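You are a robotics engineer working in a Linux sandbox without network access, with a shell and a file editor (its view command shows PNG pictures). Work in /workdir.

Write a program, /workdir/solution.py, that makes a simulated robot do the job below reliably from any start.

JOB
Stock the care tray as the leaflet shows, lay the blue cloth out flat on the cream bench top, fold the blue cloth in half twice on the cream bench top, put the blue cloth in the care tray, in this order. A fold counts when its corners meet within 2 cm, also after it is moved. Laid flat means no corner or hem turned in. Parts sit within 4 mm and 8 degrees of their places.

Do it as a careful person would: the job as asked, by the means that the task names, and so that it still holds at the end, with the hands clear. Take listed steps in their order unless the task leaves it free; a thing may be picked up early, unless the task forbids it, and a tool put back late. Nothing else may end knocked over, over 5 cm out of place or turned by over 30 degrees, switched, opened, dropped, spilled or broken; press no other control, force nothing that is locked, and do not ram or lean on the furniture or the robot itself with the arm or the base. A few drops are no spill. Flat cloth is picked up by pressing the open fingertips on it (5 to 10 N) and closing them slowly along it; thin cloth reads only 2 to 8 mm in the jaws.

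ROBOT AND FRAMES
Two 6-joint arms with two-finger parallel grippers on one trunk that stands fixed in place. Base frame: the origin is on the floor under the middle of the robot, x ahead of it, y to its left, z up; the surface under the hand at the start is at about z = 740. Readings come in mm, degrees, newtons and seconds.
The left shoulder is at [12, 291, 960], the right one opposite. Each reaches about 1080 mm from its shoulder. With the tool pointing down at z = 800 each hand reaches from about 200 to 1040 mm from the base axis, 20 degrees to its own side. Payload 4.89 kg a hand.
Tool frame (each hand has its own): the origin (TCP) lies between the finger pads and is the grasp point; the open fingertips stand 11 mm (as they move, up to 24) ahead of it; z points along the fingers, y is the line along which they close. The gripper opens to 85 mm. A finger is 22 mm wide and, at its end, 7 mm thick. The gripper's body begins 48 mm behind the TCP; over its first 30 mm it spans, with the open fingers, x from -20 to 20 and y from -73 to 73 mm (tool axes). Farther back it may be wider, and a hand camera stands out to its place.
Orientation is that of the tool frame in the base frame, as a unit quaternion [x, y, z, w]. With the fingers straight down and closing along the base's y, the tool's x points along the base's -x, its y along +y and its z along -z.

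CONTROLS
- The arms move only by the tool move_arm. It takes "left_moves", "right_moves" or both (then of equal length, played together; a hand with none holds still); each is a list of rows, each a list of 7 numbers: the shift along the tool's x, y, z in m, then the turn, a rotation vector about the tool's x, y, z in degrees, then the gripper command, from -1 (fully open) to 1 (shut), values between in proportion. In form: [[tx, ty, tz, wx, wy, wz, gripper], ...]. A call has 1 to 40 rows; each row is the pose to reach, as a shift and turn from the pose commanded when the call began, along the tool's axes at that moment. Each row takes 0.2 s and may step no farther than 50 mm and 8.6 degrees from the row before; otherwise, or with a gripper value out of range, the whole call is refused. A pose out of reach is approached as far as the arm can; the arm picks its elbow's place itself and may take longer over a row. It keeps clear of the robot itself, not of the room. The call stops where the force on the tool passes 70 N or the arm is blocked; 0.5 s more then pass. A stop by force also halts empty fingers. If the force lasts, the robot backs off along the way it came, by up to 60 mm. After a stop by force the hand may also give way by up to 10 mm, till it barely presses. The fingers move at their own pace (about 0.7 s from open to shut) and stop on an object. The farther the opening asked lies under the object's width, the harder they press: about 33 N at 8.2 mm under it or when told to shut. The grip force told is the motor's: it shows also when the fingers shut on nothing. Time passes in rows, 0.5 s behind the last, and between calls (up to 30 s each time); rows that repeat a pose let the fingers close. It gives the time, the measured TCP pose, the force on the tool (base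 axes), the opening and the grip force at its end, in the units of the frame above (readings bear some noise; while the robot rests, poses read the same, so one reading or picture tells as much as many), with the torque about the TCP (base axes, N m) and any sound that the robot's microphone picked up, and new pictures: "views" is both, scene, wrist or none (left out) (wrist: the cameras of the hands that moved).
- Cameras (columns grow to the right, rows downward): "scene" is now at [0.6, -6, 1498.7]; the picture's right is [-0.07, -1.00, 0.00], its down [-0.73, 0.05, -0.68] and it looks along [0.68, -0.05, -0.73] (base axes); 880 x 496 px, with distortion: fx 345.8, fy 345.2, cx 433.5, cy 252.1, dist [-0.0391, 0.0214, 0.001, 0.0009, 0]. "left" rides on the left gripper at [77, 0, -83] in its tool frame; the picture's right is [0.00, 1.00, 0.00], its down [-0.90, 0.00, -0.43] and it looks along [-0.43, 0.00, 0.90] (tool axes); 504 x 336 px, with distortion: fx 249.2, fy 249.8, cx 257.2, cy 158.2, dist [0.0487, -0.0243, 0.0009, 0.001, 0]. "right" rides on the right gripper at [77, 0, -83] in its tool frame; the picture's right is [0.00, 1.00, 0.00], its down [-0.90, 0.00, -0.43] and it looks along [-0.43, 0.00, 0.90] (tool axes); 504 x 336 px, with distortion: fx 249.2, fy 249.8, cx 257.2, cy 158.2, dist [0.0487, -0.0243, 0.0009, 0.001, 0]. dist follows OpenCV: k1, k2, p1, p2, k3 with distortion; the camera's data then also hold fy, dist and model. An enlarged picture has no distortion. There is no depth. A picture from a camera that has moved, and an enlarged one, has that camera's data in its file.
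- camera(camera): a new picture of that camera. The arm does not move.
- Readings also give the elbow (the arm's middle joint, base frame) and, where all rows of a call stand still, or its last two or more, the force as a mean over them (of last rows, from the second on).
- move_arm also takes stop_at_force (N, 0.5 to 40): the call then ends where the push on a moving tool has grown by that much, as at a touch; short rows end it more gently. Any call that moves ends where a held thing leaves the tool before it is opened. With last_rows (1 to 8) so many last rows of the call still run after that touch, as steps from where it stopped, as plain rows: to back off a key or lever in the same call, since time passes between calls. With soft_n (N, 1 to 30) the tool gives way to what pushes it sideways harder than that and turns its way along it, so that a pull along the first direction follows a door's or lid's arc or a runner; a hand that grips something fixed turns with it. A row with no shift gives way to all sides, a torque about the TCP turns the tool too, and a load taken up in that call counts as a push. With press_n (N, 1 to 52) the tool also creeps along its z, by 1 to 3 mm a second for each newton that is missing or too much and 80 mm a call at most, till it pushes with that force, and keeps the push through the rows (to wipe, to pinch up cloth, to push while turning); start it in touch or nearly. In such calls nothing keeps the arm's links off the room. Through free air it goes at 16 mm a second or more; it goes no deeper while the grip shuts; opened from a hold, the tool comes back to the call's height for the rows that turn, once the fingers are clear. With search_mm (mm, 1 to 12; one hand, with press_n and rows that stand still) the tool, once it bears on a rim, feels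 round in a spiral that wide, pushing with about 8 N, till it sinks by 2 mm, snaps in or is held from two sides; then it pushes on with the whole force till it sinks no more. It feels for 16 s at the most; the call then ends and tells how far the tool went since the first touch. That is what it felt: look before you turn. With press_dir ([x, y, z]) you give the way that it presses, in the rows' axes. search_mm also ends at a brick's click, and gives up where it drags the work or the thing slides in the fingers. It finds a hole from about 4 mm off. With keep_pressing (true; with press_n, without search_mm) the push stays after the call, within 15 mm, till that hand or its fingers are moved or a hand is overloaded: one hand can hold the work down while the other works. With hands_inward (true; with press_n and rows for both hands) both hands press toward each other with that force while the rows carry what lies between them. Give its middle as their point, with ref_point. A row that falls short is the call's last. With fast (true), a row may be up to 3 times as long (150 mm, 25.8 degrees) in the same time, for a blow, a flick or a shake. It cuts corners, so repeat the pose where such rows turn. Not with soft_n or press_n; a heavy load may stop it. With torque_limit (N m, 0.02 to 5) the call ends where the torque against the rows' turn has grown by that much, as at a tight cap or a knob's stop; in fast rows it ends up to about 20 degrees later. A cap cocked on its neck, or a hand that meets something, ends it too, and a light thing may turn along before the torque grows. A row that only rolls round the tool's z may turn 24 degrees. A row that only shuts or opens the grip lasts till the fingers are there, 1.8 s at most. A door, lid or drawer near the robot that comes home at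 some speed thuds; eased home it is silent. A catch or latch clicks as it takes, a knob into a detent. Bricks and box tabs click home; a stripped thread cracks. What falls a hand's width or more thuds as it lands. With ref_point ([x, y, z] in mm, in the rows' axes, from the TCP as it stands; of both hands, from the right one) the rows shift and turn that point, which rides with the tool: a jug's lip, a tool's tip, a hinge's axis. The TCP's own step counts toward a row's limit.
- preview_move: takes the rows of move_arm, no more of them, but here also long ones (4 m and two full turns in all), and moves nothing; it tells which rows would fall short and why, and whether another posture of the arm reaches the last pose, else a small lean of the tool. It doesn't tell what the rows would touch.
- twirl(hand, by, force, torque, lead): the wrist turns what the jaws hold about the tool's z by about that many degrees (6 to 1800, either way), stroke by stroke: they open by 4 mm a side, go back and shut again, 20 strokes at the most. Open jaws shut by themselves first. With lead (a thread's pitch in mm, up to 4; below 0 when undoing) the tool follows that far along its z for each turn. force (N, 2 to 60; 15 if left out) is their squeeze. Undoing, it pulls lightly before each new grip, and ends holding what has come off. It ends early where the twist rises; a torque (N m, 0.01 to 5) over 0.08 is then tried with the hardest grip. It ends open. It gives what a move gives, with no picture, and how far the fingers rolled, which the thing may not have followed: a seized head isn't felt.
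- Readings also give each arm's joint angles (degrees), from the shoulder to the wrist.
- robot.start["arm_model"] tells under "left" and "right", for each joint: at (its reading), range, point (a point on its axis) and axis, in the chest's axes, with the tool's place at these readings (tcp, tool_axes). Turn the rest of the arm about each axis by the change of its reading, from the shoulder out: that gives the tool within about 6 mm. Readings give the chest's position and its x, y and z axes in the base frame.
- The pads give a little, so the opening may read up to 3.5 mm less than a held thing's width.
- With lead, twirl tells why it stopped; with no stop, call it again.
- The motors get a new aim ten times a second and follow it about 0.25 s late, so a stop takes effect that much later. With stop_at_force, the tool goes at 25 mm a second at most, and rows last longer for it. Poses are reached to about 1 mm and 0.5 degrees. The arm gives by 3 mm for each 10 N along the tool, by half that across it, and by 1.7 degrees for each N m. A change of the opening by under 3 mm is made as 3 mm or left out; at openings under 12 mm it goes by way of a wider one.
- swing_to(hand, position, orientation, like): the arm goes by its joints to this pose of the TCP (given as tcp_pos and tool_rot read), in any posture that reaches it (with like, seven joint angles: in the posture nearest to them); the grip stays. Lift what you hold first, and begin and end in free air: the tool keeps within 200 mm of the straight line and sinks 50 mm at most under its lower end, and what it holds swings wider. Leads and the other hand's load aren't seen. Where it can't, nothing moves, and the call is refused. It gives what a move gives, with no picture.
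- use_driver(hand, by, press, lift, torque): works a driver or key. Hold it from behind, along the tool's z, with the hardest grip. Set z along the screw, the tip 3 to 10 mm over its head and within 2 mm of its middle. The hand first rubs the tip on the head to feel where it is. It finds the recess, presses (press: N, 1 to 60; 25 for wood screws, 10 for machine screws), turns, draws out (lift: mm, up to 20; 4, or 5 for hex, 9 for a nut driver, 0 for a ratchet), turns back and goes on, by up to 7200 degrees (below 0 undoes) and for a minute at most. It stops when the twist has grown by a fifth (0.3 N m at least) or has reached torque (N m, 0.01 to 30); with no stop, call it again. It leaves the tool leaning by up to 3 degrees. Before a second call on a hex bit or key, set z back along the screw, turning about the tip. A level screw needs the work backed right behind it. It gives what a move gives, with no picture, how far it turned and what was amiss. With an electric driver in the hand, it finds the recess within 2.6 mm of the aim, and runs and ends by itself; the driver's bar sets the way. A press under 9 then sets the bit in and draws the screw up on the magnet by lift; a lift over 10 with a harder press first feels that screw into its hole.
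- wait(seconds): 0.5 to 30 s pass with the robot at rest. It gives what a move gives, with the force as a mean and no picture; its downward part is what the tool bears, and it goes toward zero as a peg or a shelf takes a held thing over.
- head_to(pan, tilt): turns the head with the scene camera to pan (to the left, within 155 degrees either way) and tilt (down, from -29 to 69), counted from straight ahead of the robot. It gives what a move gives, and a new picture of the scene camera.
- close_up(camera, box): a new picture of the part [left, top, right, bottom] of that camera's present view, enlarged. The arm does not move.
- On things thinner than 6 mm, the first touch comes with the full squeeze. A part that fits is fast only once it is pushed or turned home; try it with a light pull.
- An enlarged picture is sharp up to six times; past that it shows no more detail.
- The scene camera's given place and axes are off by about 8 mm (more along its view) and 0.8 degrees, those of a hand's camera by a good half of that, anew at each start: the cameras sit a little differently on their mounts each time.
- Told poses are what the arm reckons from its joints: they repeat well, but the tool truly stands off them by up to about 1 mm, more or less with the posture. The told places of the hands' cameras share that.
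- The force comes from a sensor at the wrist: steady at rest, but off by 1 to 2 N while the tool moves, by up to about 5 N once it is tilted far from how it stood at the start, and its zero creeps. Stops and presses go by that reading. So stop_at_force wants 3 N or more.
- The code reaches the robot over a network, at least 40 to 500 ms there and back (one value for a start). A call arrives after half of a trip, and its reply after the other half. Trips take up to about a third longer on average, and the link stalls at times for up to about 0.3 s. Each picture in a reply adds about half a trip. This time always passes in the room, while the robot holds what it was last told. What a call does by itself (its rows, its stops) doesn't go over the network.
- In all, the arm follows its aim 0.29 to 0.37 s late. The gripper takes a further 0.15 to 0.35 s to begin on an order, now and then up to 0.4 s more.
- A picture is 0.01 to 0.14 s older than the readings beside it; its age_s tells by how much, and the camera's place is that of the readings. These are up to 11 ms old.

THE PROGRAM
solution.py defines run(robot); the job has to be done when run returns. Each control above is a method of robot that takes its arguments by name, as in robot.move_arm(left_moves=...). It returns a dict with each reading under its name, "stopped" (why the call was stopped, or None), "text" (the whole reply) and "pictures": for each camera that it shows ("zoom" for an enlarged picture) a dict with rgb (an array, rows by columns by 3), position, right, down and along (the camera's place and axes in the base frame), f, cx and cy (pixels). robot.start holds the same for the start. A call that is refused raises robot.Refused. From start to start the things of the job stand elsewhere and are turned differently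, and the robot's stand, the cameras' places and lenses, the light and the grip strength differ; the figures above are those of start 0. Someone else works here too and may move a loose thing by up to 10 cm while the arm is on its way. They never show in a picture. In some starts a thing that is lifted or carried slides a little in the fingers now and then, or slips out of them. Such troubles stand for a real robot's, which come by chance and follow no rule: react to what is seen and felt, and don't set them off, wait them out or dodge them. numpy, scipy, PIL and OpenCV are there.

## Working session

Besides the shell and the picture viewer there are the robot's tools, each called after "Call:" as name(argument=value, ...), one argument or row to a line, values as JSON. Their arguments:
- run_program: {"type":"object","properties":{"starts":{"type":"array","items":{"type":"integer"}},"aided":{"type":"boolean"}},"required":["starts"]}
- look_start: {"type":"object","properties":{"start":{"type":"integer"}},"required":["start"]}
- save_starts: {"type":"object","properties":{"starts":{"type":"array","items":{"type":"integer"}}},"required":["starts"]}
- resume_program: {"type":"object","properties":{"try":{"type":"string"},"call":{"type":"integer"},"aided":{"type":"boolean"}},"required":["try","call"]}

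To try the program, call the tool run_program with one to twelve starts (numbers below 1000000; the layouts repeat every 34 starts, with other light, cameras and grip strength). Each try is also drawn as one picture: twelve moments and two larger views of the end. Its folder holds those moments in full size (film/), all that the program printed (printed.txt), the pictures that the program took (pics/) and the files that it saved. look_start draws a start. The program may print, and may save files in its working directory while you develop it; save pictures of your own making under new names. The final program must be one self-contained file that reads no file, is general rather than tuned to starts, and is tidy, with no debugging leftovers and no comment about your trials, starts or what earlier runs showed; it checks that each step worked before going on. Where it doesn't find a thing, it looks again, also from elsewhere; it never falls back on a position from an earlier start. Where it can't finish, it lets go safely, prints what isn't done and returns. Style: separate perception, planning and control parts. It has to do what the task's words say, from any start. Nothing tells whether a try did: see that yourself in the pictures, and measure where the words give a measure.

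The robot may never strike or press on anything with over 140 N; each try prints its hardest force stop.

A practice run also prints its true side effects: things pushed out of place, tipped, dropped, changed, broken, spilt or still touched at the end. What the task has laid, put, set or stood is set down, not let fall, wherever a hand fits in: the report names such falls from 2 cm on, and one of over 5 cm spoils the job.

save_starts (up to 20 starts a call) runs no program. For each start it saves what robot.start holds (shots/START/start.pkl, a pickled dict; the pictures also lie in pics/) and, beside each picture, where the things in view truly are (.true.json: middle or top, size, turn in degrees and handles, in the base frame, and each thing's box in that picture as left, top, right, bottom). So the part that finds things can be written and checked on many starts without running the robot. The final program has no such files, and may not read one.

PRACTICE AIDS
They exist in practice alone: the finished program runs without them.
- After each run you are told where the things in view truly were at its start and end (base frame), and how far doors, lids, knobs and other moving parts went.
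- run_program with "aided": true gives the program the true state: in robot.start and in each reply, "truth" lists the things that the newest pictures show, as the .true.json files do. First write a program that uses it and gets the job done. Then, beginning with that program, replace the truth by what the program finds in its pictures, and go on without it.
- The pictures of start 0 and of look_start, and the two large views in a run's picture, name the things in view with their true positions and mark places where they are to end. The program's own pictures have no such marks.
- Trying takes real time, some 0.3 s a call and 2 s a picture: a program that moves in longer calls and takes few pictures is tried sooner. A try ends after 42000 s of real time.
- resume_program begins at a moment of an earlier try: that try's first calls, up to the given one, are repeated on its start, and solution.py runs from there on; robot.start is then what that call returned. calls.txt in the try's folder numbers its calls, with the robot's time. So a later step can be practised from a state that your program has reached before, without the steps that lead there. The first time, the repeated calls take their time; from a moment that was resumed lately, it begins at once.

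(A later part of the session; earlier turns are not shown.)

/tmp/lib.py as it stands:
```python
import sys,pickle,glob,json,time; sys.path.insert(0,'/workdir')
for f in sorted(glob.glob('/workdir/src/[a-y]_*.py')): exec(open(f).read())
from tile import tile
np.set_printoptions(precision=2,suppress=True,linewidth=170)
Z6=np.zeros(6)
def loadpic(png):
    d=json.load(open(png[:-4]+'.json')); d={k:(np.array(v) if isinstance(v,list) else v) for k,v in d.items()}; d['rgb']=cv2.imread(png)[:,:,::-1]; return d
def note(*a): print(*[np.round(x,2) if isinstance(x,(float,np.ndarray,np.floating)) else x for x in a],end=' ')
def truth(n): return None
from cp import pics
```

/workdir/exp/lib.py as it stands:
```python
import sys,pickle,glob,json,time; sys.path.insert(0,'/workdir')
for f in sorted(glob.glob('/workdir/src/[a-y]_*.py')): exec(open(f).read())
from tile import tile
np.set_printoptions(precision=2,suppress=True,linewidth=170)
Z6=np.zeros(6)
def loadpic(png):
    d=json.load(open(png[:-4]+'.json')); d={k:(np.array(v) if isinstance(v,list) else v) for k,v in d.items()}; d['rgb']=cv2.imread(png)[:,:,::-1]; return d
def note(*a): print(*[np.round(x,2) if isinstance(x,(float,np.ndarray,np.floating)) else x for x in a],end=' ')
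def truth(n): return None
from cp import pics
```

```bash
cd /workdir && cat src/g_arms.py src/m_control.py src/j_fold_plans.py
```

```text
# ======================================================================================
# Planning
# ======================================================================================

CAMERA_ON_TOOL = np.array([77.0, 0.0, -83.0])
FULL_OPENING = 85.0


def fingertip_lead(opening):
    """How far the fingertips stand ahead of the TCP."""
    return 24.0 - 13.0 * (opening / FULL_OPENING) ** 2.3


def hand_spheres(opening):
    """Fingers, gripper body and camera as spheres (x, y, z, radius) in the tool's frame."""
    half, tip = opening / 2, fingertip_lead(opening)
    spheres = [(0, 0, z, 39) for z in (-95, -130, -165)] + [(0, 0, -70, 24), (45, 0, -100, 17), (77, 0, -90, 25)]
    spheres += [(-36, 0, z, 17) for z in (-85, -115)]
    for side in (-1, 1):
        spheres += [(x, side * (half + 4), z, 5) for x in (-6, 6) for z in (tip - 5, tip - 15)]
        spheres += [(0, side * (half + 10), tip - 30, 12), (0, side * (half + 14), tip - 48, 16),
                    (0, side * (38 + half * 0.38), -62, 20)]
    return np.array(spheres, float)


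class Arm:
    """Reach and bulk of one arm, with its elbow up."""
    UPPER, FORE, OFFSET, WRIST, TOOL = 425.0, 392.0, 134.0, 100.0, 242.0
    CLOSEST, ROLL, NOD, SWING = 205.0, 171.0, 169.0, 70.0

    def __init__(self, hand, start):
        self.hand, self.side = hand, 1.0 if hand == "left" else -1.0
        self.base = np.array(start["chest position"], float) + start["arm_model"][hand]["point"][0]

    def facing(self, pose):
        """Bearing of the plane in which the arm bends."""
        reach = pose.p - self.TOOL * pose.R[:, 2] - self.base
        return bearing(reach) + self.side * math.degrees(math.asin(self.OFFSET / max(apart(reach, (0, 0)), 135.0)))

    def _wrist(self, pose):
        outward = heading(self.facing(pose))
        normal = np.array([-outward[1], outward[0], 0.0])
        link = unit(cross(pose.R[:, 2], normal))
        centre = pose.p - self.TOOL * pose.R[:, 2]
        knuckle = centre - self.WRIST * link - self.base
        return outward, -self.side * normal, link, centre, knuckle @ outward, knuckle[2]

    def _bend(self, out, up):
        """How far the upper arm and the forearm rise over the level, in radians."""
        stretch = min(max(math.hypot(out, up), 40.0), self.UPPER + self.FORE - 1e-6)
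        return tuple(math.atan2(up, out) + way * math.acos((near ** 2 + stretch ** 2 - far ** 2) / (2 * near * stretch))
                     for way, near, far in ((1, self.UPPER, self.FORE), (-1, self.FORE, self.UPPER)))

    def slack(self, pose):
        """Room left to the ends of the arm's range, in mm; negative out of reach."""
        outward, inward, link, centre, out, up = self._wrist(pose)
        stretch = math.hypot(out, up)
        roll = math.degrees(math.acos(min(max(-link @ pose.R[:, 0], -1.0), 1.0)))
        nod = math.degrees(math.atan2(link[2], link @ outward) - self._bend(out, up)[1])
        swing = math.degrees(math.asin(min(abs(pose.R[:, 2] @ inward), 1.0)))
        return min(self.UPPER + self.FORE - stretch, stretch - self.CLOSEST, apart(centre, self.base) - 180.0,
                   5.0 * min(self.ROLL - roll, self.NOD - nod, self.SWING - swing))

    def spheres(self, pose, opening):
        outward, inward, link, centre, out, up = self._wrist(pose)
        rise = self._bend(out, up)[0]
        elbow = self.base + self.UPPER * (math.cos(rise) * outward + math.sin(rise) * UP)
        end = self.base + out * outward + up * UP
        knuckle = centre - self.WRIST * link
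        links = ((self.base + 138 * inward, elbow + 138 * inward, 6, 62), (elbow + 150 * inward, elbow, 3, 62),
                 (elbow, end, 8, 46), (end - 15 * inward, knuckle, 4, 44), (knuckle - 15 * link, centre, 3, 44),
                 (centre - 15 * pose.R[:, 2], centre + 50 * pose.R[:, 2], 2, 44))
        parts = [np.column_stack([first + np.outer(np.arange(count) / (count - 1), last - first), [radius] * count])
                 for first, last, count, radius in links]
        hand = hand_spheres(opening)
        hand[:, :3] = pose.p + hand[:, :3] @ pose.R.T
        return np.vstack(parts + [hand])

    def own_gap(self, pose):
        """From the hand to the upper arm and the forearm, and from the arm to the plate that it stands on."""
        spheres = self.spheres(pose, FULL_OPENING)
        plate = Placed(self.base, 0).box_distance(spheres[9:, :3], (-500, -1100, -900), (109, 1100, -158))
        return min(gap_between(spheres[:15], spheres[26:]) - 5, (plate - spheres[9:, 3]).min())

    def _lean_and_yaw(self, pose):
        axis = cross(-UP, pose.R[:, 2])
        lean = unit(axis) * math.degrees(math.atan2(norm(axis), -pose.R[2, 2]))
        facing = self.facing(pose)
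        return lean, facing + wrap(yaw_of(rotation(-lean) @ pose.R) - facing)

    def steps_between(self, first, last, pace):
        (lean, yaw), (last_lean, last_yaw) = self._lean_and_yaw(first), self._lean_and_yaw(last)
        turn = math.hypot(norm(last_lean - lean), last_yaw - yaw)
        return max(1, math.ceil(norm(last.p - first.p) / pace), math.ceil(turn / 7.5))

    def between(self, first, last, count):
        """count poses up to the last one, rolling the way round that the wrist allows."""
        (lean, yaw), (last_lean, last_yaw) = self._lean_and_yaw(first), self._lean_and_yaw(last)
        return [Pose(first.p + t * (last.p - first.p),
                     rotation(lean + t * (last_lean - lean)) @ tool_axes(yaw + t * (last_yaw - yaw)))
                for t in np.arange(1, count + 1) / count]

    def reaching(self, yaw, place, slack=15.0, most=36):
        """The pose with this yaw that leans outward no more than it has to; place gives the TCP for the axes."""
        upright = tool_axes(yaw)
        outward = bearing(place(upright) - self.base)
        for lean in range(0, most + 1, 3):
            axes = leaned(upright, outward, lean)
            pose = Pose(place(axes), axes)
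            if self.slack(pose) >= slack:
                return pose
        return None

    def viewpoint(self, target, distance, yaw, sight=(-12.0, 0.0), most=36):
        """A pose from which the hand's camera sees the target; sight: angles from the tool's z to its x and y."""
        ray = unit([math.tan(math.radians(sight[0])), math.tan(math.radians(sight[1])), 1.0])
        return self.reaching(yaw, lambda axes: target - axes @ (ray * distance + CAMERA_ON_TOOL), most=most)

    def rest(self):
        """Out of the way, and out of the scene camera's sight of the bench."""
        return Pose(np.array([400.0, self.side * 520.0, 1060.0]), tool_axes(0))


def gap_between(spheres, others):
    distances = np.linalg.norm(spheres[:, None, :3] - others[None, :, :3], axis=2)
    return float((distances - spheres[:, 3:] - others[:, 3]).min())


def item_spheres(item):
    kind = item.kind
    heights = np.linspace(kind.radius, kind.height - kind.radius, 4)
    return np.column_stack([item.foot + heights[:, None] * item.axis, [kind.radius * 1.25] * 4])


def item_distance(item, points):
    along = (points - item.foot) @ item.axis
    radial = np.linalg.norm(points - item.foot - along[..., None] * item.axis, axis=-1)
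    distances = []
    for low, high, radius, _, _ in item.kind.bands:
        out = np.stack([radial - radius, np.maximum(low - along, along - high)], -1)
        distances.append(np.linalg.norm(np.maximum(out, 0), axis=-1) + np.minimum(out.max(-1), 0))
    return np.min(distances, 0)


class World:
    """What is known of the things on the bench.

    heap: points of the cloth while it is to be left alone; shunned: poses in which a hand failed to clasp it."""

    def __init__(self):
        self.bench = self.tray = self.leaflet = self.heap = None
        self.items = {}
        self.stocked, self.shunned = [], []

    def empty_holes(self):
        return [kind for kind in LEAFLET_ORDER if kind not in self.stocked]

    def standing(self):
        seated = [Item(kind, self.tray.hole(kind, Tray.FLOOR), UP) for kind in self.stocked]
        return seated + [item for kind, item in self.items.items() if kind not in self.stocked]

    def distance(self, points, but=None):
        """From the points to the nearest thing, leaving out the item of one kind."""
        distances = [thing.distance(points) for thing in (self.tray, self.leaflet) if thing]
        distances += [item_distance(item, points) for item in self.standing() if item.kind is not but]
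        if self.heap is not None:
            distances.append(np.linalg.norm(points[..., None, :] - self.heap, axis=-1).min(-1) - 35)
        return np.min(distances, 0) if distances else np.full(points.shape[:-1], 1e3)

    def resting_places(self, plan, kind, in_tray=False, gap=-8.0):
        """The places of the plan where an item could be, with this gap to other things."""
        points = plan.points.reshape(-1, 3)
        points = points[self.bench.inset(points) > 0]
        heights = self.tray.support(points)
        points = (points + heights[:, None] * UP)[(heights == 0) | in_tray]
        return points[self.distance(points + UP * kind.radius, kind) > kind.radius + gap]

    def seats_for(self, kind):
        """The bottoms of the empty holes that an item could have dropped into."""
        return np.array([self.tray.hole(hole, Tray.FLOOR) for hole in self.empty_holes() if hole.radius >= kind.radius])

    def roomy_places(self, near, kind):
        """Places on the bench with room all round, the nearest first."""
        points = self.resting_places(Plan.around(near, 500, BENCH_Z, 50.0), kind)
        points = points[(self.distance(points + UP * 20, kind) > 85) & (self.bench.inset(points) > 70)]
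        return sorted(points, key=lambda point: apart(point, near))

    def over_bench(self, points):
        return self.bench.distance(points) if self.bench else points[:, 2] - BENCH_Z

    def clearance(self, spheres, but=None):
        """From the spheres to the nearest thing, and from all but the fingers to the bench."""
        bulky = spheres[spheres[:, 3] > 16]
        return float(min((self.distance(spheres[:, :3], but) - spheres[:, 3]).min(),
                         (self.over_bench(bulky[:, :3]) - bulky[:, 3]).min(initial=1e3)))


def plan_route(arm, world, start, goal, opening, others, load=None, pace=45.0):
    """Poses from start to goal that keep clear of things and of the other arm, as low and direct as may be.

    load: the held item, in the tool's frame."""
    def room(pose):
        """Round the arm, and round its load."""
        spheres, spare = arm.spheres(pose, opening), 1e3
        if load:
            carried = item_spheres(Item(load.kind, pose.p + pose.R @ load.foot, pose.R @ load.axis))
            spare = (world.distance(carried[:, :3], load.kind) - carried[:, 3]).min()
        return np.array([min(world.clearance(spheres, load and load.kind), gap_between(spheres, others) - 15), spare])

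    needed = np.min([(20, 8), room(start) - 2, room(goal) - 2], 0)
    low = max(start.p[2], goal.p[2])
    detours = [[]]
    for pull in (0.0, 0.12, 0.3):
        for z in (low, low + 30, low + 70, low + 130):
            detours.append([Pose(at(pose.p + pull * (arm.base - pose.p), z), pose.R) for pose in (start, goal)])
    detours.append([Pose(start.p + UP * 40, start.R), arm.rest(), Pose(goal.p + UP * 40, goal.R)])
    for detour in detours:
        stations, poses = [start] + detour + [goal], []
        for first, last in zip(stations, stations[1:]):
            if norm(last.p - first.p) > 0.01 or last is goal or not np.allclose(first.R, last.R):
                poses += arm.between(first, last, arm.steps_between(first, last, pace))
        halfway = [Pose((a.p + b.p) / 2, b.R) for a, b in zip([start] + poses, poses)]
        if all(arm.slack(pose) > 1 for pose in poses) and all((room(pose) >= needed).all() for pose in poses + halfway):
            return poses
    return None


# ======================================================================================
# Control
# ======================================================================================

class Control:
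    """The robot's arms, grippers and cameras."""

    def __init__(self, robot, world):
        self.robot, self.world, self.state = robot, world, dict(robot.start)
        self.arms = {hand: Arm(hand, robot.start) for hand in HANDS}
        self.asked = {hand: min(self.opening(hand), FULL_OPENING) for hand in HANDS}
        self.loads = dict.fromkeys(HANDS)
        self.mounts = {camera: np.zeros(6) for camera in ("scene", *HANDS)}

    def call(self, control, **arguments):
        reply = getattr(self.robot, control)(**arguments)
        self.state.update(reply)
        return reply

    def pose(self, hand):
        return Pose(np.array(self.state[hand + "_tcp_pos"], float),
                    Rotation.from_quat(self.state[hand + "_tool_rot"]).as_matrix())

    def opening(self, hand):
        return float(self.state[hand + "_opening"])

    def force(self, hand):
        return np.array(self.state[hand + "_ft_force"], float)

    def carried(self, hand):
        load, pose = self.loads[hand], self.pose(hand)
        return Item(load.kind, pose.p + pose.R @ load.foot, pose.R @ load.axis)

    def spheres(self, hand):
        return self.arms[hand].spheres(self.pose(hand), self.opening(hand))

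    def _rows(self, hand, poses, openings):
        """Rows count from the commanded pose, which lies off the measured one by what the arm gives."""
        now, force = self.pose(hand), self.force(hand)
        give = (now.R.T @ force) * (0.15, 0.15, 0.3) if norm(force) > 3 else np.zeros(3)
        return [[*((now.R.T @ (pose.p - now.p) + give) / 1000).tolist(), *rotation_vector(now.R.T @ pose.R).tolist(),
                 1 - 2 * min(max(float(opening), 0.0), FULL_OPENING) / FULL_OPENING]
                for pose, opening in zip(poses, openings)]

    def play(self, paths, openings=None, **options):
        """Plays equally long lists of poses, by hand. Returns why the move stopped early, or None."""
        count = len(next(iter(paths.values())))
        openings = {hand: np.broadcast_to((openings or self.asked).get(hand, self.asked[hand]), count)
                    for hand in paths}
        for first in range(0, count, 40):
            part = slice(first, first + 40)
            reply = self.call("move_arm", **options, **{hand + "_moves": self._rows(hand, path[part], openings[hand][part])
                                                        for hand, path in paths.items()})
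            self.asked.update({hand: float(openings[hand][part][-1]) for hand in paths})
            if reply["stopped"]:
                return reply["stopped"]
            if not options and any(norm(self.pose(hand).p - path[part][-1].p) > 12 for hand, path in paths.items()):
                return "fell short"
        return None

    def move(self, stations, pace=45.0, openings=None, **options):
        """Moves the hands in step along straight lines through their stations."""
< truncated lines 292-309 >
...t.fromkeys(hands, opening), **options)

    def route(self, hand, goal, opening=None, pace=45.0):
        width = max(self.opening(hand), opening or 0.0)
        return plan_route(self.arms[hand], self.world, self.pose(hand), goal, width, self.spheres(OTHER[hand]),
                          self.loads[hand], pace)

    def travel(self, hand, goal, opening=None, pace=45.0):
        """Takes a hand to a pose in free air by a clear way. Returns why it did not get there, or None."""
        poses = self.route(hand, goal, opening, pace)
        if poses is None:
            return "no clear way"
        return self.play({hand: poses}, None if opening is None else {hand: opening})

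    def rest(self, hands=HANDS):
        for hand in sorted(hands, key=lambda hand: -self.pose(hand).p[2]):
            goal, now = self.arms[hand].rest(), self.pose(hand)
            if norm(now.p - goal.p) > 10:
                self.travel(hand, goal)

    def _view(self, picture, camera):
        return View(picture, camera, self.mounts[camera]).hide(np.vstack([self.spheres(hand) for hand in HANDS]))

    def turn_head(self, target):
        sight = np.asarray(target, float) - self.robot.start["pictures"]["scene"]["position"]
        reply = self.call("head_to", pan=bearing(sight), tilt=math.degrees(math.atan2(-sight[2], apart(sight, (0, 0)))))
        return self._view(reply["pictures"]["scene"], "scene")

    def look(self, camera):
        return self._view(self.call("camera", camera=camera)["pictures"][camera], camera)

    def enlarge(self, view, points, margin=0.0):
        """An enlarged picture of the part of the camera's present view that holds the points."""
        points = np.atleast_2d(points)
        pixels = view.project(points)
        pad = margin * view.focal[0] / max(((points - view.eye) @ view.axes[:, 2]).min(), 30.0)
        low = np.clip(pixels.min(0) - pad, 0, view.size - 24)
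        high = np.clip(pixels.max(0) + pad, low + 24, view.size)
        reply = self.call("close_up", camera=view.camera, box=[int(value) for value in (*low, *high)])
        return self._view(reply["pictures"]["zoom"], view.camera)

    def look_closely(self, camera, points, margin):
        return self.enlarge(self.look(camera), points, margin)


# The cloth is folded from the bench's front edge, where a hem that overhangs can be clasped by its two faces.
OVERHANG, EDGE_GAP, CLASP_INSET, PARTING = 16.0, 1.2, 14.0, 16.0
CLOSING = np.linspace(65.0, 0.0, 14)
# The way down into the tray: how far before the end and how high the fingertips are, and the share of their last tilt.
# It is longer than the folded cloth, so that all layers are drawn taut.
DESCENT = ((136, 134, 0), (114, 112, 0.2), (76, 84, 0.7), (41, 50, 1), (16, 12, 1), (0, 9, 1))
# The way of the opened fingers that brush a hem out of their grip: toward its edge, and up.
LEAVING = ((PARTING / 2, 0), (14, 6), (27, 9), (27, 60))

# How a hand clasps a hem: by how much its fingers point aside, on which side its camera is,
# and by how much its fingers point down.
Clasp = namedtuple("Clasp", "skew camera tilt")
# A frame that the fingertips pass, with its u toward the cloth; and how much of its first tilt and of its last one
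# the hand has there, counted from upright.
Pass = namedtuple("Pass", "frame first last")
# The poses of the open hand on its way under the hem, of the hand while it shuts, of the hand with the cloth, and of
# the hand that has let go; or all these by hand.
Clasping = namedtuple("Clasping", "cost coming closing going leaving")


def clasp_pose(frame, clasp, opening=0.0):
    """The fingertips on the frame's v, with their lowest edge at its height."""
    along, side = heading(frame.yaw + clasp.skew), clasp.camera * heading(frame.yaw + clasp.skew + 90)
    turn, aside = rotation(frame.axes[1] * clasp.tilt), math.sin(math.radians(clasp.skew))
    tip = frame.point(0, 10 * aside, (opening / 2 + 7) * abs(turn[2, 2]))
    return Pose(tip - turn @ (fingertip_lead(opening) * along + 11 * abs(aside) * frame.axes[0]),
                turn @ np.column_stack([side, cross(along, side), along]))


def under_hem(frame, clasp, opening, shift=(0, 0, 0)):
    """The open hand with its lower finger where it is in the clasp, or shifted from there in the frame's axes."""
    shut, upward = clasp_pose(frame, clasp), rotation(frame.axes[1] * clasp.tilt) @ UP
    return Pose(shut.p + shut.R[:, 2] * (fingertip_lead(0) - fingertip_lead(opening)) + upward * opening / 2 + shift @ frame.axes,
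                shut.R)


def scooping(frame, clasp):
    """The open hand comes down before the hem, reaches under it, and raises it along its arc on the lower finger."""
    shifts = ((-28, 0, 20), (-24, 0, -20), (0, 0, -31), (0, 0, -20), (-7, 0, -7), (-7, 0, 1), (0, 0, 0))
    return ([clasp_pose(Placed(frame.point(70, 0, 150), frame.yaw), clasp._replace(tilt=85))]
            + [under_hem(frame, clasp, CLOSING[0], shift) for shift in shifts])


def clasp_ways(arm, world, passes, last_tilts, leaving):
    """The ways for one hand to clasp the hem at the first pass and take it through the others."""
    ways = []
    for skew, camera in itertools.product(range(-50, 51, 10), (1, -1)):
        for tilt in (26, 33, 40, 46, 52):
            clasp = Clasp(skew, camera, tilt)
            coming, shut = scooping(passes[0].frame, clasp), clasp_pose(passes[0].frame, clasp)
            if (all(arm.slack(pose) > 3 for pose in coming + [shut]) and min(map(arm.own_gap, coming[2:4] + [shut])) > 4
                    and not any(norm(shut.p - pose.p) < 60 and norm(shut.R - pose.R) < 0.1 for pose in world.shunned)):
                break
        else:
            continue
        for rank, last in enumerate(last_tilts):
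            going = [clasp_pose(each.frame, clasp._replace(tilt=90 + each.first * (tilt - 90) + each.last * (last - 90)))
                     for each in passes]
            gone = [clasp_pose(frame, clasp._replace(tilt=last), PARTING) for frame in leaving]
            if (all(arm.slack(pose) > 8 for pose in gone + going[1:])
                    and all(world.clearance(arm.spheres(pose, PARTING)) > 4 for pose in gone + going[:0:-1])):
                closing = [under_hem(passes[0].frame, clasp, opening) for opening in CLOSING]
                ways.append(Clasping(0.03 * (tilt - 26) ** 2 + 0.04 * skew ** 2 + 5 * rank, coming, closing, going, gone))
                break
    return ways


def plan_clasping(arms, world, passes, last_tilts, way):
    """The best way for both hands to clasp a hem and take it through their passes, or None.

    way: 1 if the opened fingers are to brush the hem down along the last pass's u, -1 if against it."""
    ways = []
    for hand in HANDS:
        end = passes[hand][-1].frame
        leaving = [Placed(end.point(way * u, 0, height), end.yaw) for u, height in LEAVING]
        ways.append(clasp_ways(arms[hand], world, passes[hand], last_tilts, leaving))
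    for pair in sorted(itertools.product(*ways), key=lambda pair: pair[0].cost + pair[1].cost):
        costs, coming, closing, going, gone = (dict(zip(HANDS, each)) for each in zip(*pair))
        spheres = [arms[hand].spheres(coming[hand][-1], CLOSING[0]) for hand in HANDS]
        if (gap_between(*spheres) > 12 and min(map(world.clearance, spheres)) > 3
                and clear_way(arms, world, {hand: coming[hand] + going[hand] + gone[hand] for hand in HANDS})):
            return Clasping(sum(costs.values()), coming, closing, going, gone)
    return None


def clasp_places(bench, corners):
    """By hand: the frame of its clasp, and the near and the far corner of its side.

    corners: anticlockwise from the near left one."""
    return {hand: (Placed(bench.point(-EDGE_GAP, bench.local(near)[1] - side * CLASP_INSET, -2), bench.yaw), near, far)
            for hand, side, near, far in (("left", 1, corners[0], corners[3]), ("right", -1, corners[1], corners[2]))}


def plan_fold(arms, world, corners):
    """The best way to lay the near corners on the far ones, or None."""
    passes, yaw = {}, bearing(corners[3] - corners[2]) - 90
    for hand, (start, near, far) in clasp_places(world.bench, corners).items():
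        depth, inset, _ = -start.local(near)
        way, turn = Placed(far, yaw).point(-depth - 3, inset, 9) - start.centre, wrap(yaw - start.yaw)
        passes[hand] = [Pass(Placed(start.centre + share * way + UP * height * norm(way), start.yaw + share * turn), first, last)
                        for share, height, first, last in ((0, 0, 1, 0), (0, 0.025, 1, 0), (0.12, 0.18, 0.6, 0), (0.3, 0.35, 0.2, 0), (0.5, 0.42, 0, 0.5),
                                                           (0.75, 0.26, 0, 1), (0.94, 0.06, 0, 1), (1, 0, 0, 1))]
    return plan_clasping(arms, world, passes, (105, 90, 78), 1)


def plan_stowing(arms, world, corners):
    """The best way to lift the folded cloth by its near side and lay it into the compartment, or None."""
    places, tray = clasp_places(world.bench, corners), world.tray
    start = Placed(np.mean([frame.centre for frame, _, _ in places.values()], 0), world.bench.yaw)
    turns = sorted((wrap(tray.yaw + quarter - start.yaw) for quarter in (0, 90, 180, 270)), key=abs)[:3]
    for turn, aside in itertools.product(turns, (0, 9, -9, 18, -18)):
        end = Placed(Placed(tray.compartment(), start.yaw + turn).point(-46, aside), start.yaw + turn)
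        first, last = start.point(95, 0, 2), end.point(136, 0, -Tray.FLOOR)
        crossed = world.distance(np.linspace(first, last, 12) + UP * 120).min() < 70
        over = [(Placed(first + share * (last - first) + UP * (275 if crossed else 200), start.yaw + share * turn), 0, 0)
                for share in np.linspace(0, 1, 2 + int(abs(turn) // 15))]
        frames = ([(Placed(start.point(u, 0, height), start.yaw), share, 0) for u, height, share in ((0, 0, 1), (0, 7, 1), (25, 50, 0.6), (75, 115, 0.1))]
                  + over + [(Placed(end.point(u, 0, height), end.yaw), 0, share)
                            for u, height, share in DESCENT])
        passes = {hand: [Pass(Placed(frame.point(*start.local(places[hand][0].centre)), frame.yaw), *tilts) for frame, *tilts in frames]
                  for hand in HANDS}
        plan = plan_clasping(arms, world, passes, (78, 90, 100), -1)
        if plan:
            return plan._replace(cost=plan.cost + abs(aside) + 0.3 * abs(turn))
    return None


def lane_corners(bench, across, width, length):
    return np.array([bench.point(u - OVERHANG, across + side * width / 2) for u, side in ((0, 1), (0, -1), (length, -1), (length, 1))])


def plan_lanes(arms, world, near, width, length, planner):
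    """Places along the front edge where a cloth of this size can overhang for the planner's move, the best first."""
    bench, lanes = world.bench, []
    present, tray = bench.local(near)[1], bench.local(world.tray.centre)[1]
    for across in tray + np.sign(present - tray) * np.arange(0, 700, 12):
        corners = lane_corners(bench, across, width, length)
        margin = things_margin(world, np.linspace(corners, np.roll(corners, 1, 0), 8)).min()
        if len(lanes) == 4 or margin > 150 or bench.inset(corners[2:]).min() < 5:
            break
        plan = margin > 14 and planner(arms, world, corners)
        if plan:
            lanes.append((plan.cost + 0.6 * max(40 - margin, 0), across))
    return [across for _, across in sorted(lanes)]


def pin_ways(arm, world, points, turns):
    """Costs and poses for shut fingertips that go through the points while they turn with the cloth."""
    ways, far = [], int(np.argmax([apart(point, arm.base) for point in points]))
    for aside, pitch in itertools.product((0, 45, -45, 90, -90), (0, 10, 20, 30)):
        yaw = bearing(points[far] - arm.base) + aside - turns[far]
        poses = [air_pose(arm, point, tool_axes(yaw + turn, pitch), 12) for point, turn in zip(points, turns)]
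        if all(poses):
            ways.append((max(strain(arm, pose) for pose in poses) + abs(lean_of(poses[-1]) - lean_of(poses[0])), poses))
    return ways


def plan_pinning(arms, world, tracks, turns):
    """The cost and the stations for two fingertips that follow one of the pairs of tracks, each given with its cost."""
    options = []
    for cost, pair in tracks:
        for order in (pair, pair[::-1]):
            ways = [pin_ways(arms[hand], world, points, turns) for hand, points in zip(HANDS, order)]
            options += [(cost + left[0] + right[0], {"left": left[1], "right": right[1]}) for left, right in itertools.product(*ways)]
    return next((option for option in sorted(options, key=lambda option: option[0]) if clear_way(arms, world, option[1])), None)


def pin_places(corners):
    axes = Placed(corners[0], bearing(corners[0] - corners[1]) - 90).axes
    return corners + ((39, -20, 0), (39, 20, 0), (-21, 21, 0), (-21, -21, 0)) @ axes


def plan_shift(arms, world, corners, across):
    """A pinning that slides and turns the cloth till its first side lies along the front edge, or None."""
    hem = Placed((corners[0] + corners[1]) / 2, bearing(corners[0] - corners[1]) - 90)
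    first, turn = Placed(corners.mean(0), hem.yaw), wrap(world.bench.yaw - hem.yaw)
    way = Placed(world.bench.point(12, across), world.bench.yaw).point(*hem.local(first.centre)) - first.centre
    shares, shape = np.linspace(0, 1, 2 + int(abs(turn) // 10)), first.local(corners)
    away = unit(at(first.centre - world.tray.centre))
    for detour in (0, 25, 50, 80):
        frames = [Placed(first.centre + share * way + away * detour * math.sin(math.pi * share), first.yaw + share * turn)
                  for share in shares]
        for frame in frames[1:-1]:
            frame.centre += world.bench.axes[0] * max(0, 6 - world.bench.local(frame.centre + shape @ frame.axes)[:, 0].min())
        if all(things_margin(world, frame.centre + shape @ frame.axes).min() > 12 for frame in frames[1:-1]):
            break
    tracks = [[frame.point(*pin) for frame in frames] for pin in first.local(pin_places(corners))]
    pushed = max(way @ first.axes[0], 0)
    return plan_pinning(arms, world, ((2 * abs(turn) + 2 * pushed, tracks[:2]), (20 + 10 * (turn < 0), tracks[1::2]),
                                      (20 + 10 * (turn > 0), tracks[::2])), shares * turn)


def plan_pull(arms, world, corners, overhang=OVERHANG):
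    """A pinning that pulls the first side straight out over the front edge, or None."""
    inward, pulls = world.bench.axes[0], world.bench.local(corners[:2])[:, 0] + overhang + 2.5
    pins = pin_places(corners)[:2] + (overhang - OVERHANG) * inward
    return plan_pinning(arms, world, [(0, [[pin, pin - pull * inward] for pin, pull in zip(pins, pulls)])], (0, 0))


def plan_draw_back(arms, world, corners, length):
    """A pinning that draws the cloth away from the front edge by its far side, or None."""
    tracks = [[pin, pin + length * world.bench.axes[0]] for pin in pin_places(corners)[2:]]
    return plan_pinning(arms, world, [(0, tracks)], (0, 0))
```

```bash
cd /workdir && grep -m2 SHORT runs/072_start43/log.txt | cut -c1-1500; grep -c SHORT runs/0[5-7]*/log.txt | grep -v ":0"
```

```text
  488 #346    SHORT {'right': '[-10.3,-37.2,14.3]'} (right hand out of reach, approached as far as the arm can: row 20 (row 20: the arm would meet the other arm; short by 41.0 mm and 0.0 degrees) right joints allow a turn about the tool's z of: [140.0, -210.0])
  511 #359    SHORT {'right': '[-5.7,-31.7,8.8]'} (right hand out of reach, approached as far as the arm can: row 20 (row 20: the arm would meet the other arm; short by 33.0 mm and 0.0 degrees) right joints allow a turn about the tool's z of: [140.0, -210.0])
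runs/056_start12/log.txt:1
runs/056_start15/log.txt:1
runs/056_start17/log.txt:1
runs/056_start19/log.txt:1
runs/056_start20/log.txt:1
runs/056_start23/log.txt:1
runs/059_start25/log.txt:1
runs/059_start29/log.txt:1
runs/066_start16/log.txt:2
runs/066_start28/log.txt:1
runs/072_start35/log.txt:1
runs/072_start37/log.txt:8
runs/072_start41/log.txt:1
runs/072_start43/log.txt:25
```

```bash
cd /workdir && grep -H SHORT runs/059*/log.txt runs/066*/log.txt runs/072_start3*/log.txt runs/072_start41/log.txt | cut -c6-260; grep -n "def clear_way" -A22 src/*.py | cut -d- -f3- ; grep -n "def strain" -A8 src/*.py| cut -d- -f3-; sed -n 344,349p runs/072_start43/calls.txt | cut -c1-300; ls runs/072_start43/film runs/072_start43/pics | head -30
```

```text
059_start25/log.txt: 1210 #762    SHORT {'right': '[-7.8,-21.2,3.]'} (right hand out of reach, approached as far as the arm can: row 20 (row 20: the arm would meet the other arm; short by 22.0 mm and 0.0 degrees) right joints allow a turn about the tool's
059_start29/log.txt:  315 #243    SHORT {'left': '[47.6,-2.,-14.6]'} (left hand out of reach, approached as far as the arm can: row 2 (row 2: the arm would meet the other arm; short by 18.0 mm and 0.0 degrees) left joints allow a turn about the tool's z o
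066_start16/log.txt:  151 #120    SHORT {'right': '[-0.1,1.4,16.2]'} (right joints allow a turn about the tool's z of: [140.0, -200.0])
066_start16/log.txt:  156 #128    SHORT {'right': '[-0.1,0.4,13.3]'} (right joints allow a turn about the tool's z of: [140.0, -200.0])
066_start28/log.txt:  639 #497    SHORT {'right': '[4.,2.4,20.9]'} (right joints allow a turn about the tool's z of: [140.0, -210.0])
072_start35/log.txt:  682 #465    SHORT {'left': '[-2.5,-0.3,-3.8]', 'right': '[-0.6,-0.6,-21.9]'} (right hand out of reach, approached as far as the arm can: row 2 (row 2: the arm would meet the other arm; short by 19.0 mm and 0.0 degrees) left joints al
072_start37/log.txt:  536 #367    SHORT {'left': '[86.5,-21.1,-26.3]'} (left hand out of reach, approached as far as the arm can: row 1 (row 1: the arm would meet the other arm; short by 29.0 mm and 0.0 degrees) left joints allow a turn about the tool's z
072_start37/log.txt:  539 #369    SHORT {'left': '[98.3,-23.8,30.3]'} (left hand out of reach, approached as far as the arm can: row 4 (row 4: the arm would meet the other arm; short by 13.0 mm and 0.0 degrees) left joints allow a turn about the tool's z 
072_start37/log.txt:  560 #382    SHORT {'right': '[-1.5,-12.2,2.6]'} (right hand out of reach, approached as far as the arm can: row 22 (row 22: the arm would meet the other arm; short by 11.0 mm and 1.0 degrees) right joints allow a turn about the tool'
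072_start37/log.txt:  561 #383    SHORT {'left': '[75.2,-18.1,-23.4]'} (left hand out of reach, approached as far as the arm can: row 1 (row 1: the arm would meet the other arm; short by 18.0 mm and 0.0 degrees) left joints allow a turn about the tool's z
072_start37/log.txt:  565 #385    SHORT {'left': '[98.,-23.8,30.4]'} (left hand out of reach, approached as far as the arm can: row 4 (row 4: the arm would meet the other arm; short by 17.0 mm and 0.0 degrees) left joints allow a turn about the tool's z o
072_start37/log.txt:  655 #437    SHORT {'right': '[-2.4,-11.7,4.1]'} (right hand out of reach, approached as far as the arm can: row 22 (row 22: the arm would meet the other arm; short by 12.0 mm and 1.0 degrees) right joints allow a turn about the tool'
072_start37/log.txt:  656 #438    SHORT {'left': '[62.3,-14.7,-19.2]'} (left hand out of reach, approached as far as the arm can: row 1 (row 1: the arm would meet the other arm; short by 5.0 mm and 0.0 degrees) left joints allow a turn about the tool's z 
072_start37/log.txt:  659 #440    SHORT {'left': '[104.4,-25.2,30.]'} (left hand out of reach, approached as far as the arm can: row 4 (row 4: the arm would meet the other arm; short by 30.0 mm and 0.0 degrees) left joints allow a turn about the tool's z 
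072_start41/log.txt:  716 #466    SHORT {'left': '[-24.1,0.2,-16.1]', 'right': '[-24.5,0.3,-18.9]'} (left hand out of reach, approached as far as the arm can: row 5 (row 5: the arm would meet the other arm; short by 4.0 mm and 0.0 degrees) left joints all
src/i_cloth_plans.py:49:def clear_way(arms, world, stations):
    """Whether the hands can go through their stations in step."""
    def clear(poses):
        spheres = [arms[hand].spheres(pose, 20.0) for hand, pose in zip(stations, poses)]
        return ((len(spheres) == 1 or gap_between(*spheres) > 8) and min(map(world.clearance, spheres)) > 3
                and min(arms[hand].slack(pose) for hand, pose in zip(stations, poses)) > 1)

    def between(hand):
        return (pose for leg in zip(stations[hand], stations[hand][1:]) for pose in arms[hand].between(*leg, 5)[:-1])

    return (all(map(all, stations.values())) and all(map(clear, zip(*stations.values())))
            and all(map(clear, zip(*map(between, stations)))))


def laying(arms, world, holds, ends, toward, profile):
    """Stations that lift held cloth and lay it down, moving toward a bearing. None if there is no way.

    holds: the hands' present poses; ends: the last places of their fingertips, with their axes there."""
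    stations, back, top = {}, heading(toward + 180), profile[0][1]
    starts = {hand: at(end.p + back * profile[0][0], BENCH_Z + top) for hand, end in ends.items()}
    route = np.mean([np.linspace(holds[hand].p, starts[hand], 5) for hand in ends], 0)
    crossing = world.tray.footprint_distance(route).min() < 10
    for hand, end in ends.items():
src/i_cloth_plans.py:83:def strain(arm, pose):
    return lean_of(pose) + 0.03 * abs(wrap(yaw_of(pose.R) - arm.facing(pose)))


def hand_ways(arm, world, pinch, end, style):
    """Costs, pinching poses and ends for one hand, the best first; it may face into the cloth or away from it."""
    ways = []
    for twist, turn in itertools.product(style.twists, (0, 180)) if world.bench.inset(pinch.point) > 10 else ():
        hold = pinch_pose(arm, world, pinch.point, pinch.inward + twist + turn, style.opening, style.pitches)
344 478.7 s close_up
345 483.2 s move_arm
346 488.0 s move_arm
347 489.5 s move_arm
348 491.6 s move_arm
349 493.0 s move_arm
runs/072_start43/film:
00_0s.png
01_38s.png
02_72s.png
03_121s.png
04_200s.png
05_293s.png
06_411s.png
07_543s.png
08_677s.png
09_833s.png
10_1026s.png
11_1257s.png

runs/072_start43/pics:
000_left.json
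000_left.png
000_right.json
000_right.png
000_scene.json
000_scene.png
003_scene.json
003_scene.png
004_scene.json
004_scene.png
005_scene.json
005_scene.png
006_zoom.json
006_zoom.png
009_left.json
```

```bash
cd /workdir && cat exp/t_plan.py | head -40; cat exp/g1.py; ls exp; grep -n "FLAT" -B3 runs/072_start43/log.txt | head -8; ls runs/072_start43/cl_*.npy | head -12 | tr '\n' ' '
```

```text
exec(open('/workdir/exp/lib.py').read()); note=lambda *a: None
from multiprocessing import Pool
WS=pickle.load(open('exp/worlds.pkl','rb')); st=pickle.load(open('shots/0/start.pkl','rb')); arms={h:Arm(h,st) for h in HANDS}
SEED=int(sys.argv[1])
def world(s):
    w=World(); W=WS[s]; w.bench,w.tray,w.leaflet,site=Bench(*W[0]),Tray(*W[1]),Leaflet(*W[2]),Placed(*W[3]); w.stocked=list(LEAFLET_ORDER)
    if SEED:
        rng=np.random.default_rng(SEED*100+s)
        while True:
            t=Tray(w.tray.centre+heading(rng.uniform(0,360))*rng.uniform(50,100),w.tray.yaw+rng.uniform(-10,10))
            C=np.array([t.point(u,v,20) for u in(-155,155) for v in(-112,112)])
            if w.bench.inset(C).min()>5 and w.leaflet.distance(C).min()>5: break
        w.tray=t; site=plan_site(arms,w)
    return w,site
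def one(s):
    w,site=world(s); b=w.bench; txt='%2d'%s
    if not site: return txt+' NOSITE'
    C=np.array([site.point(u*145,v*145) for u,v in((-1,1),(-1,-1),(1,-1),(1,1))]); way=1 if site.centre[1]>w.tray.centre[1] else -1
    for wd,ln,pl in((290,290,plan_fold),(145,290,plan_fold),(145,145,plan_stowing)):
        t=time.time(); L=plan_lanes(arms,w,C.mean(0),wd,ln,pl); t1=time.time()-t
        if not L: return txt+' | NOLANE'
        t=time.time(); sh=plan_shift(arms,w,C,L[0]); t2=time.time()-t
        C=lane_corners(b,L[0],wd,ln); p=pl(arms,w,C)
        d=' '.join('%.0f/%.0f'%(math.degrees(math.asin(q[0].R[:,2]@b.axes[1])),math.degrees(math.acos(abs(q[0].R[2,1])))) for q in p.going.values())
        txt+=' | n%d m%.0f sh%s c%.0f %s t%.0f+%.0f'%(len(L),things_margin(w,np.linspace(C,np.roll(C,1,0),8)).min(),'%.0f'%sh[0] if sh else 'NONE',p.cost,d,t1,t2)
        C[:2]+=b.axes[0]*145; C=np.roll(C,-way,0)
    return txt
if __name__=='__main__':
    print('\n'.join(Pool(2).map(one,[int(a) for a in sys.argv[2:]] or range(34),1)))
def run(robot):
    try:
        control, survey = resumed(robot); Folding(control, survey).run(); note("DONE"); control.rest()
    except Exception:
        note(traceback.format_exc())
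_all.py
_pre.py
_x.py
base.py
c1.py
d1.py
d2.py
d3.py
d4.py
d5.py
e1.py
e2.py
e3.py
e4.py
e5.py
e6.py
e7.py
e8.py
f1.py
f2.py
f3.py
f4.py
f5.py
f6.py
f7.py
fall.pkl
fl.py
fl2.py
g1.py
g2.py
i1.py
kin.py
lib.py
lib_spot.py
m1.py
mk_spot.py
pat1.py
peek.py
r1.py
r2.py
s.py
s1.py
score_1.py
score_2.py
spot.pkl
t_ear.py
t_ear2.py
t_edge.py
t_exam.py
t_fall.py
t_label.py
t_label2.py
t_label3.py
t_map.py
t_plan.py
t_right.py
t_slide.py
t_spot.py
t_spot2.py
t_spot3.py
t_tilt.py
w1.py
w2.py
worlds.pkl
worlds.py
x1.py
xl.py
80-  454 #331 SMOOTH -42.7 False 19.0
81-  462 #335 agrees 0 103
82-  478 #344 FACT 1.02 None sides [295.,291.,293.,287.] skew 9.39 blunt [-0.,-1.,2.,7.]
83:  478 #344 FLAT
--
104-  618 #431 SMOOTH -43.6 False 19.0
105-  627 #435 agrees 0 102
106-  644 #447 FACT 1.02 None sides [295.,292.,293.,288.] skew 8.29 blunt [-0.,-1.,1.,7.]
runs/072_start43/cl_01.npy runs/072_start43/cl_02.npy runs/072_start43/cl_03.npy runs/072_start43/cl_04.npy runs/072_start43/cl_05.npy runs/072_start43/cl_06.npy runs/072_start43/cl_07.npy runs/072_start43/cl_08.npy runs/072_start43/cl_09.npy runs/072_start43/cl_10.npy runs/072_start43/cl_11.npy runs/072_start43/cl_12.npy 
```

```bash
cd /workdir && cat exp/lib.py exp/base.py; cat res.sh; grep -n "class Outline" -A22 src/f_cloth.py; grep -n "def corners_from" -A8 src/*.py | cut -d- -f3-; ls runs/072_start43/pics | grep -E "^3(4|5)" | tr '\n' ' '; cat runs/072_start43/pics/000_left.json | head -c 600
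```

```text
import sys,pickle,glob,json,time; sys.path.insert(0,'/workdir')
for f in sorted(glob.glob('/workdir/src/[a-y]_*.py')): exec(open(f).read())
from tile import tile
np.set_printoptions(precision=2,suppress=True,linewidth=170)
Z6=np.zeros(6)
def loadpic(png):
    d=json.load(open(png[:-4]+'.json')); d={k:(np.array(v) if isinstance(v,list) else v) for k,v in d.items()}; d['rgb']=cv2.imread(png)[:,:,::-1]; return d
def note(*a): print(*[np.round(x,2) if isinstance(x,(float,np.ndarray,np.floating)) else x for x in a],end=' ')
def truth(n): return None
from cp import pics
import numpy as np, cv2, pickle, time, math
from scipy.spatial.transform import Rotation as Rot, Slerp
def unit(v):
    v=np.asarray(v,float); return v/np.linalg.norm(v)
def frame(z,y):
    z=unit(z); y=np.asarray(y,float); y=unit(y-z*(y@z)); return np.column_stack([np.cross(y,z),y,z])
def down(yaw):
    a=math.radians(yaw); return frame([0,0,-1],[-math.sin(a),math.cos(a),0])
def proj(pic,P):
    d=np.atleast_2d(np.asarray(P,float))-pic['position']
    z=d@pic['along']; x=d@pic['right']/z; y=d@pic['down']/z
    if 'dist' in pic:
        k1,k2,p1,p2,k3=pic['dist']; r=x*x+y*y; s=1+k1*r+k2*r*r
        x,y=x*s+2*p1*x*y+p2*(r+2*x*x), y*s+p1*(r+2*y*y)+2*p2*x*y
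    return np.column_stack([pic['f']*x+pic['cx'],pic.get('fy',pic['f'])*y+pic['cy']])
class Bot:
    def __init__(s,robot):
        s.r=robot; s.st=dict(robot.start); s.t0=time.time()
        s.g={h:(-1.0 if s.st[h+'_opening']>80 else (1.0 if s.st[h+'_grip_force']>5 else 1-2*s.st[h+'_opening']/85)) for h in('left','right')}
        s.pics={}
    def up(s,r):
        s.st.update({k:v for k,v in r.items() if k!='pictures'}); s.pics.update(r.get('pictures') or {})
        if r.get('stopped'): print('  STOP',r['stopped'])
        return r
    def p(s,h): return np.array(s.st[h+'_tcp_pos'],float)
    def R(s,h): return Rot.from_quat(s.st[h+'_tool_rot']).as_matrix()
    def rows(s,h,poses):
        p0,R0=s.p(h),s.R(h)
        return [[*map(float,R0.T@(p-p0)/1000),*map(float,np.degrees(Rot.from_matrix(R0.T@R).as_rotvec())),float(g)] for p,R,g in poses]
    def play(s,tr,**kw):
        n=len(next(iter(tr.values())))
        for i in range(0,n,40):
            r=s.up(s.r.move_arm(**{h+'_moves':s.rows(h,t[i:i+40]) for h,t in tr.items()},**kw))
            for h,t in tr.items(): s.g[h]=t[i:i+40][-1][2]
            if r.get('stopped'): break
        return r
    def go(s,step=40,turn=7.5,hold=0,**kw):
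        goals={h:kw.pop(h) for h in('left','right') if h in kw}
        n=1; G={}
        for h,g in goals.items():
            p,R,gr=(list(g)+[None,None])[:3]
            p=s.p(h) if p is None else np.asarray(p,float); R=s.R(h) if R is None else R; gr=s.g[h] if gr is None else gr
            rv=Rot.from_matrix(s.R(h).T@R).as_rotvec(); G[h]=(p,rv,gr)
            n=max(n,math.ceil(np.linalg.norm(p-s.p(h))/step),math.ceil(np.degrees(np.linalg.norm(rv))/turn))
        tr={}
        for h,(p,rv,gr) in G.items():
            tr[h]=[(s.p(h)+(p-s.p(h))*t,s.R(h)@Rot.from_rotvec(rv*t).as_matrix(),gr) for t in list(np.arange(1,n+1)/n)+[1]*hold]
        r=s.play(tr,**kw)
        for h,(p,rv,gr) in G.items():
            e=np.linalg.norm(s.p(h)-p)
            if e>3 and not kw: print('  short',h,e.round(1),r['text'][:200])
        return r
    def close(s,h,g1=1.0,n=8,hold=2,**kw):
        g0=s.g[h]
        return s.play({h:[(s.p(h),s.R(h),g0+(g1-g0)*t) for t in list(np.arange(1,n+1)/n)+[1]*hold]},**kw)
    def cam(s,c):
        return s.up(s.r.camera(camera=c))['pictures'][c]
    def zoom(s,c,P,half):
        pic=s.cam(c); u,v=proj(pic,P)[0]; d=(np.asarray(P)-pic['position'])@pic['along']; k=half*pic['f']/d
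        H,W=pic['rgb'].shape[:2]
        return s.up(s.r.close_up(camera=c,box=[int(max(0,u-k)),int(max(0,v-k)),int(min(W,u+k)),int(min(H,v+k))]))['pictures']['zoom']
    def cloth(s):
        for t in s.st.get('truth') or []:
            if t['name']=='blue cloth': return t
    def say(s,m=''):
        c=s.cloth()
        print(m,'t=%.1f real=%.0f'%(s.st['clock'],time.time()-s.t0),*['%s %s F%s op %.1f gf %.0f'%(h[0],s.st[h+'_tcp_pos'],s.st[h+'_ft_force'],s.st[h+'_opening'],s.st[h+'_grip_force']) for h in('left','right')],'\n    ',c and (c['own_corners'],c['lies_open'],c['top_z']))
def gcmd(mm): return 1-2*mm/85
def tilted(yaw,tilt):
    return down(yaw)@Rot.from_euler('y',tilt,degrees=True).as_matrix()
def wrapyaw(y,lo=-100,per=180):
    return (y-lo)%per+lo
def pinch(b,h,p,yaw,w=45,z=765.5,tilt=0,n=6):
    R=tilted(yaw,tilt); tip=np.array([p[0],p[1],z-24]); q=tip-R[:,2]*24
    b.go(**{h:(q+[0,0,60],R,gcmd(w))})
    b.go(**{h:(q,R)},step=15)
    b.close(h,n=n,hold=2)
def topview(b,h,c,H=420):
    R=tilted(0,25.5)
    cam=np.array([c[0]+40,c[1],740+H]); b.go(**{h:(cam-R@[77,0,-83],R,-1)})
    return b.zoom(h,[c[0],c[1],740],190)
def path(b,h,pts,step=25,R=None,hold=0,**kw):
    P=np.vstack([b.p(h)]+[np.asarray(p,float) for p in pts]); s=np.r_[0,np.cumsum(np.linalg.norm(np.diff(P,axis=0),axis=1))]
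    n=max(1,math.ceil(s[-1]/step)); t=np.arange(1,n+1)/n*s[-1]; t=np.r_[t,[s[-1]]*hold]
    Q=np.column_stack([np.interp(t,s,P[:,i]) for i in range(3)])
    return b.play({h:[(q,b.R(h),b.g[h]) for q in Q]},**kw)
#!/bin/bash
# usage: res.sh NAME RUNDIR... : build solution.py for resuming; calibrations of all given runs are embedded
cd /workdir; N=$1; shift
python3 - "$@" > exp/_pre.py <<'P'
import sys,pickle,base64
out=[]
for r in sys.argv[1:]:
    s=int(r.split('_start')[1]); cal=pickle.load(open('runs/%s/cal.pkl'%r,'rb'))
    if len(cal)>3: st=cal[3]
    else:
        st=pickle.load(open('shots/%d/start.pkl'%s,'rb')); st={'arm_model':st['arm_model'],'chest position':st['chest position'],'pictures':{'scene':{'position':st['pictures']['scene']['position']}}}
    out.append((cal[:3],st,cal[4] if len(cal)>4 else False))
print('import base64\nPRE=pickle.loads(base64.b64decode(%r))'%base64.b64encode(pickle.dumps(out)))
print('''
class Proxy:
    def __init__(self, robot, start): self._r, self.start = robot, start
    def __getattr__(self, k): return getattr(self._r, k)
def resumed(robot):
    T = robot.head_to(pan=-5, tilt=48)["truth"]
    c = [t for t in T if t["name"] == "care tray" and "centre" in t][0]
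    (mounts, refs, pl), st, stocked = min(PRE, key=lambda e: apart(e[0][2][1][0], c["centre"]) * 0.1 + abs(wrap(e[0][2][1][1] - c["yaw"])))
    world = World(); control = Control(Proxy(robot, {**robot.start, **st}), world); survey = Survey(control); _N[0] = 1
    control.mounts, survey.references = mounts, refs
    world.bench, world.tray, world.leaflet = Bench(*pl[0]), Tray(at(c["centre"], BENCH_Z), c["yaw"]), Leaflet(*pl[2])
    control.rest(); T = control.call("camera", camera="scene")["truth"]
    for k in LEAFLET_ORDER:
        t = truth(k.name)
        if stocked: world.stocked.append(k)
        elif t: world.items[k] = Item(k, at(t["centre"], BENCH_Z), UP)
    return control, survey
''')
P
cat exp/_pre.py exp/$N.py > exp/_all.py; ./mk.sh _all
31:class Outline:
32-    """The cloth as seen from above: points 1 mm apart, running anticlockwise."""
33-
34-    def __init__(self, plan, blue):
35-        mask = ndimage.binary_fill_holes(largest_part(ndimage.binary_opening(np.nan_to_num(blue) > 0.5)))
36-        self.area = float(mask.sum()) * plan.step ** 2
37-        self.whole = self.area > 4000 and not (ndimage.binary_dilation(mask, iterations=5) & np.isnan(blue)).any()
38-        if self.area > 500:
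39-            self.centre = plan.points[mask].mean(0)
40-            border = max(cv2.findContours(mask.astype(np.uint8), cv2.RETR_EXTERNAL, cv2.CHAIN_APPROX_NONE)[0], key=len)
41-            points = plan.place(ndimage.gaussian_filter1d(border[:, 0, ::-1].astype(float), 1.0, axis=0, mode="wrap"))
42-            if np.cross(points - self.centre, np.roll(points, -1, 0) - self.centre)[:, 2].sum() < 0:
43-                points = points[::-1]
44-            runs = np.cumsum(np.linalg.norm(points - np.roll(points, 1, 0), axis=1))
45-            self.points = np.column_stack([np.interp(np.arange(runs[-1]), runs, each, period=runs[-1]) for each in points.T])
46-            self.tips = self._tips()
47-
48-    def run(self, first, count):
49-        return self.points[(first + np.arange(min(count, 0), max(count, 0))) % len(self.points)]
50-
51-    def _tips(self):
52-        ahead, behind = (np.roll(self.points, shift, 0) - self.points for shift in (-25, 25))
53-        angles = np.degrees(np.arctan2(np.cross(ahead, behind)[:, 2], (ahead * behind).sum(1))) % 360
src/f_cloth.py:149:def corners_from(outline, side):
    """The outline's corners, beginning with those of the side that faces a bearing."""
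    corners = outline.corners()
    facings = [bearing(last - first) - 90 for first, last in zip(corners, np.roll(corners, -1, 0))]
    return np.roll(corners, -np.argmin(abs(wrap(np.array(facings) - side))), 0)


def side_lengths(corners):
    return [apart(first, last) for first, last in zip(corners, np.roll(corners, -1, 0))]
353_left.json 353_left.png 354_zoom.json 354_zoom.png 358_left.json 358_left.png 359_right.json 359_right.png {"position": [547.8, 270.4, 1118.3], "right": [0.0025, 1.0, -0.0024], "down": [0.9039, -0.0012, 0.4277], "along": [0.4277, -0.0033, -0.9039], "f": 249.2, "cx": 257.2, "cy": 158.2, "fy": 249.8, "dist": [0.0487, -0.0243, 0.0009, 0.001, 0], "model": "radial", "age_s": 0.106}
```

```bash
cd /workdir && grep -l preview_move exp/*.py; cat $(grep -l preview_move exp/*.py | grep -v _all | tail -1) | head -50; for d in runs/*start10; do grep -l preview_move $d/solution.py; done
```

```text
exp/e8.py
exp/m1.py
def run(robot):
    world = World(); c = Control(robot, world); c.rest(); out = []; rng = np.random.default_rng(0); t = time.time()
    while time.time() - t < 400 and len(out) < 700:
        y, skew, cam, tilt, z = rng.uniform(-300, 460), rng.uniform(-45, 45), rng.choice((1, -1)), rng.uniform(5, 45), rng.choice((742, 742, 790))
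        cl = Clasp(0, skew, cam, tilt); a = c.arms["left"]
        st = [c.pose("left"), clasp_pose(Placed((660, y, 910), 0), cl._replace(tilt=80)), clasp_pose(Placed((600, y, z), 0), cl)]
        poses = a.between(st[0], st[1], 6) + a.between(st[1], st[2], 6) + [clasp_pose(Placed((x, y, z), 0), cl) for x in range(590, 379, -10)]
        try: r = robot.preview_move(left_moves=c._rows("left", poses, [60] * len(poses)))
        except robot.Refused as e: note("REF", str(e)); continue
        if len(out) < 2: note(list(r))
        out.append(((y, skew, cam, tilt, z), [tuple(p) for p in poses], r["text"]))
    pickle.dump(out, open("map.pkl", "wb")); note(len(out))
runs/050_start10/solution.py
```

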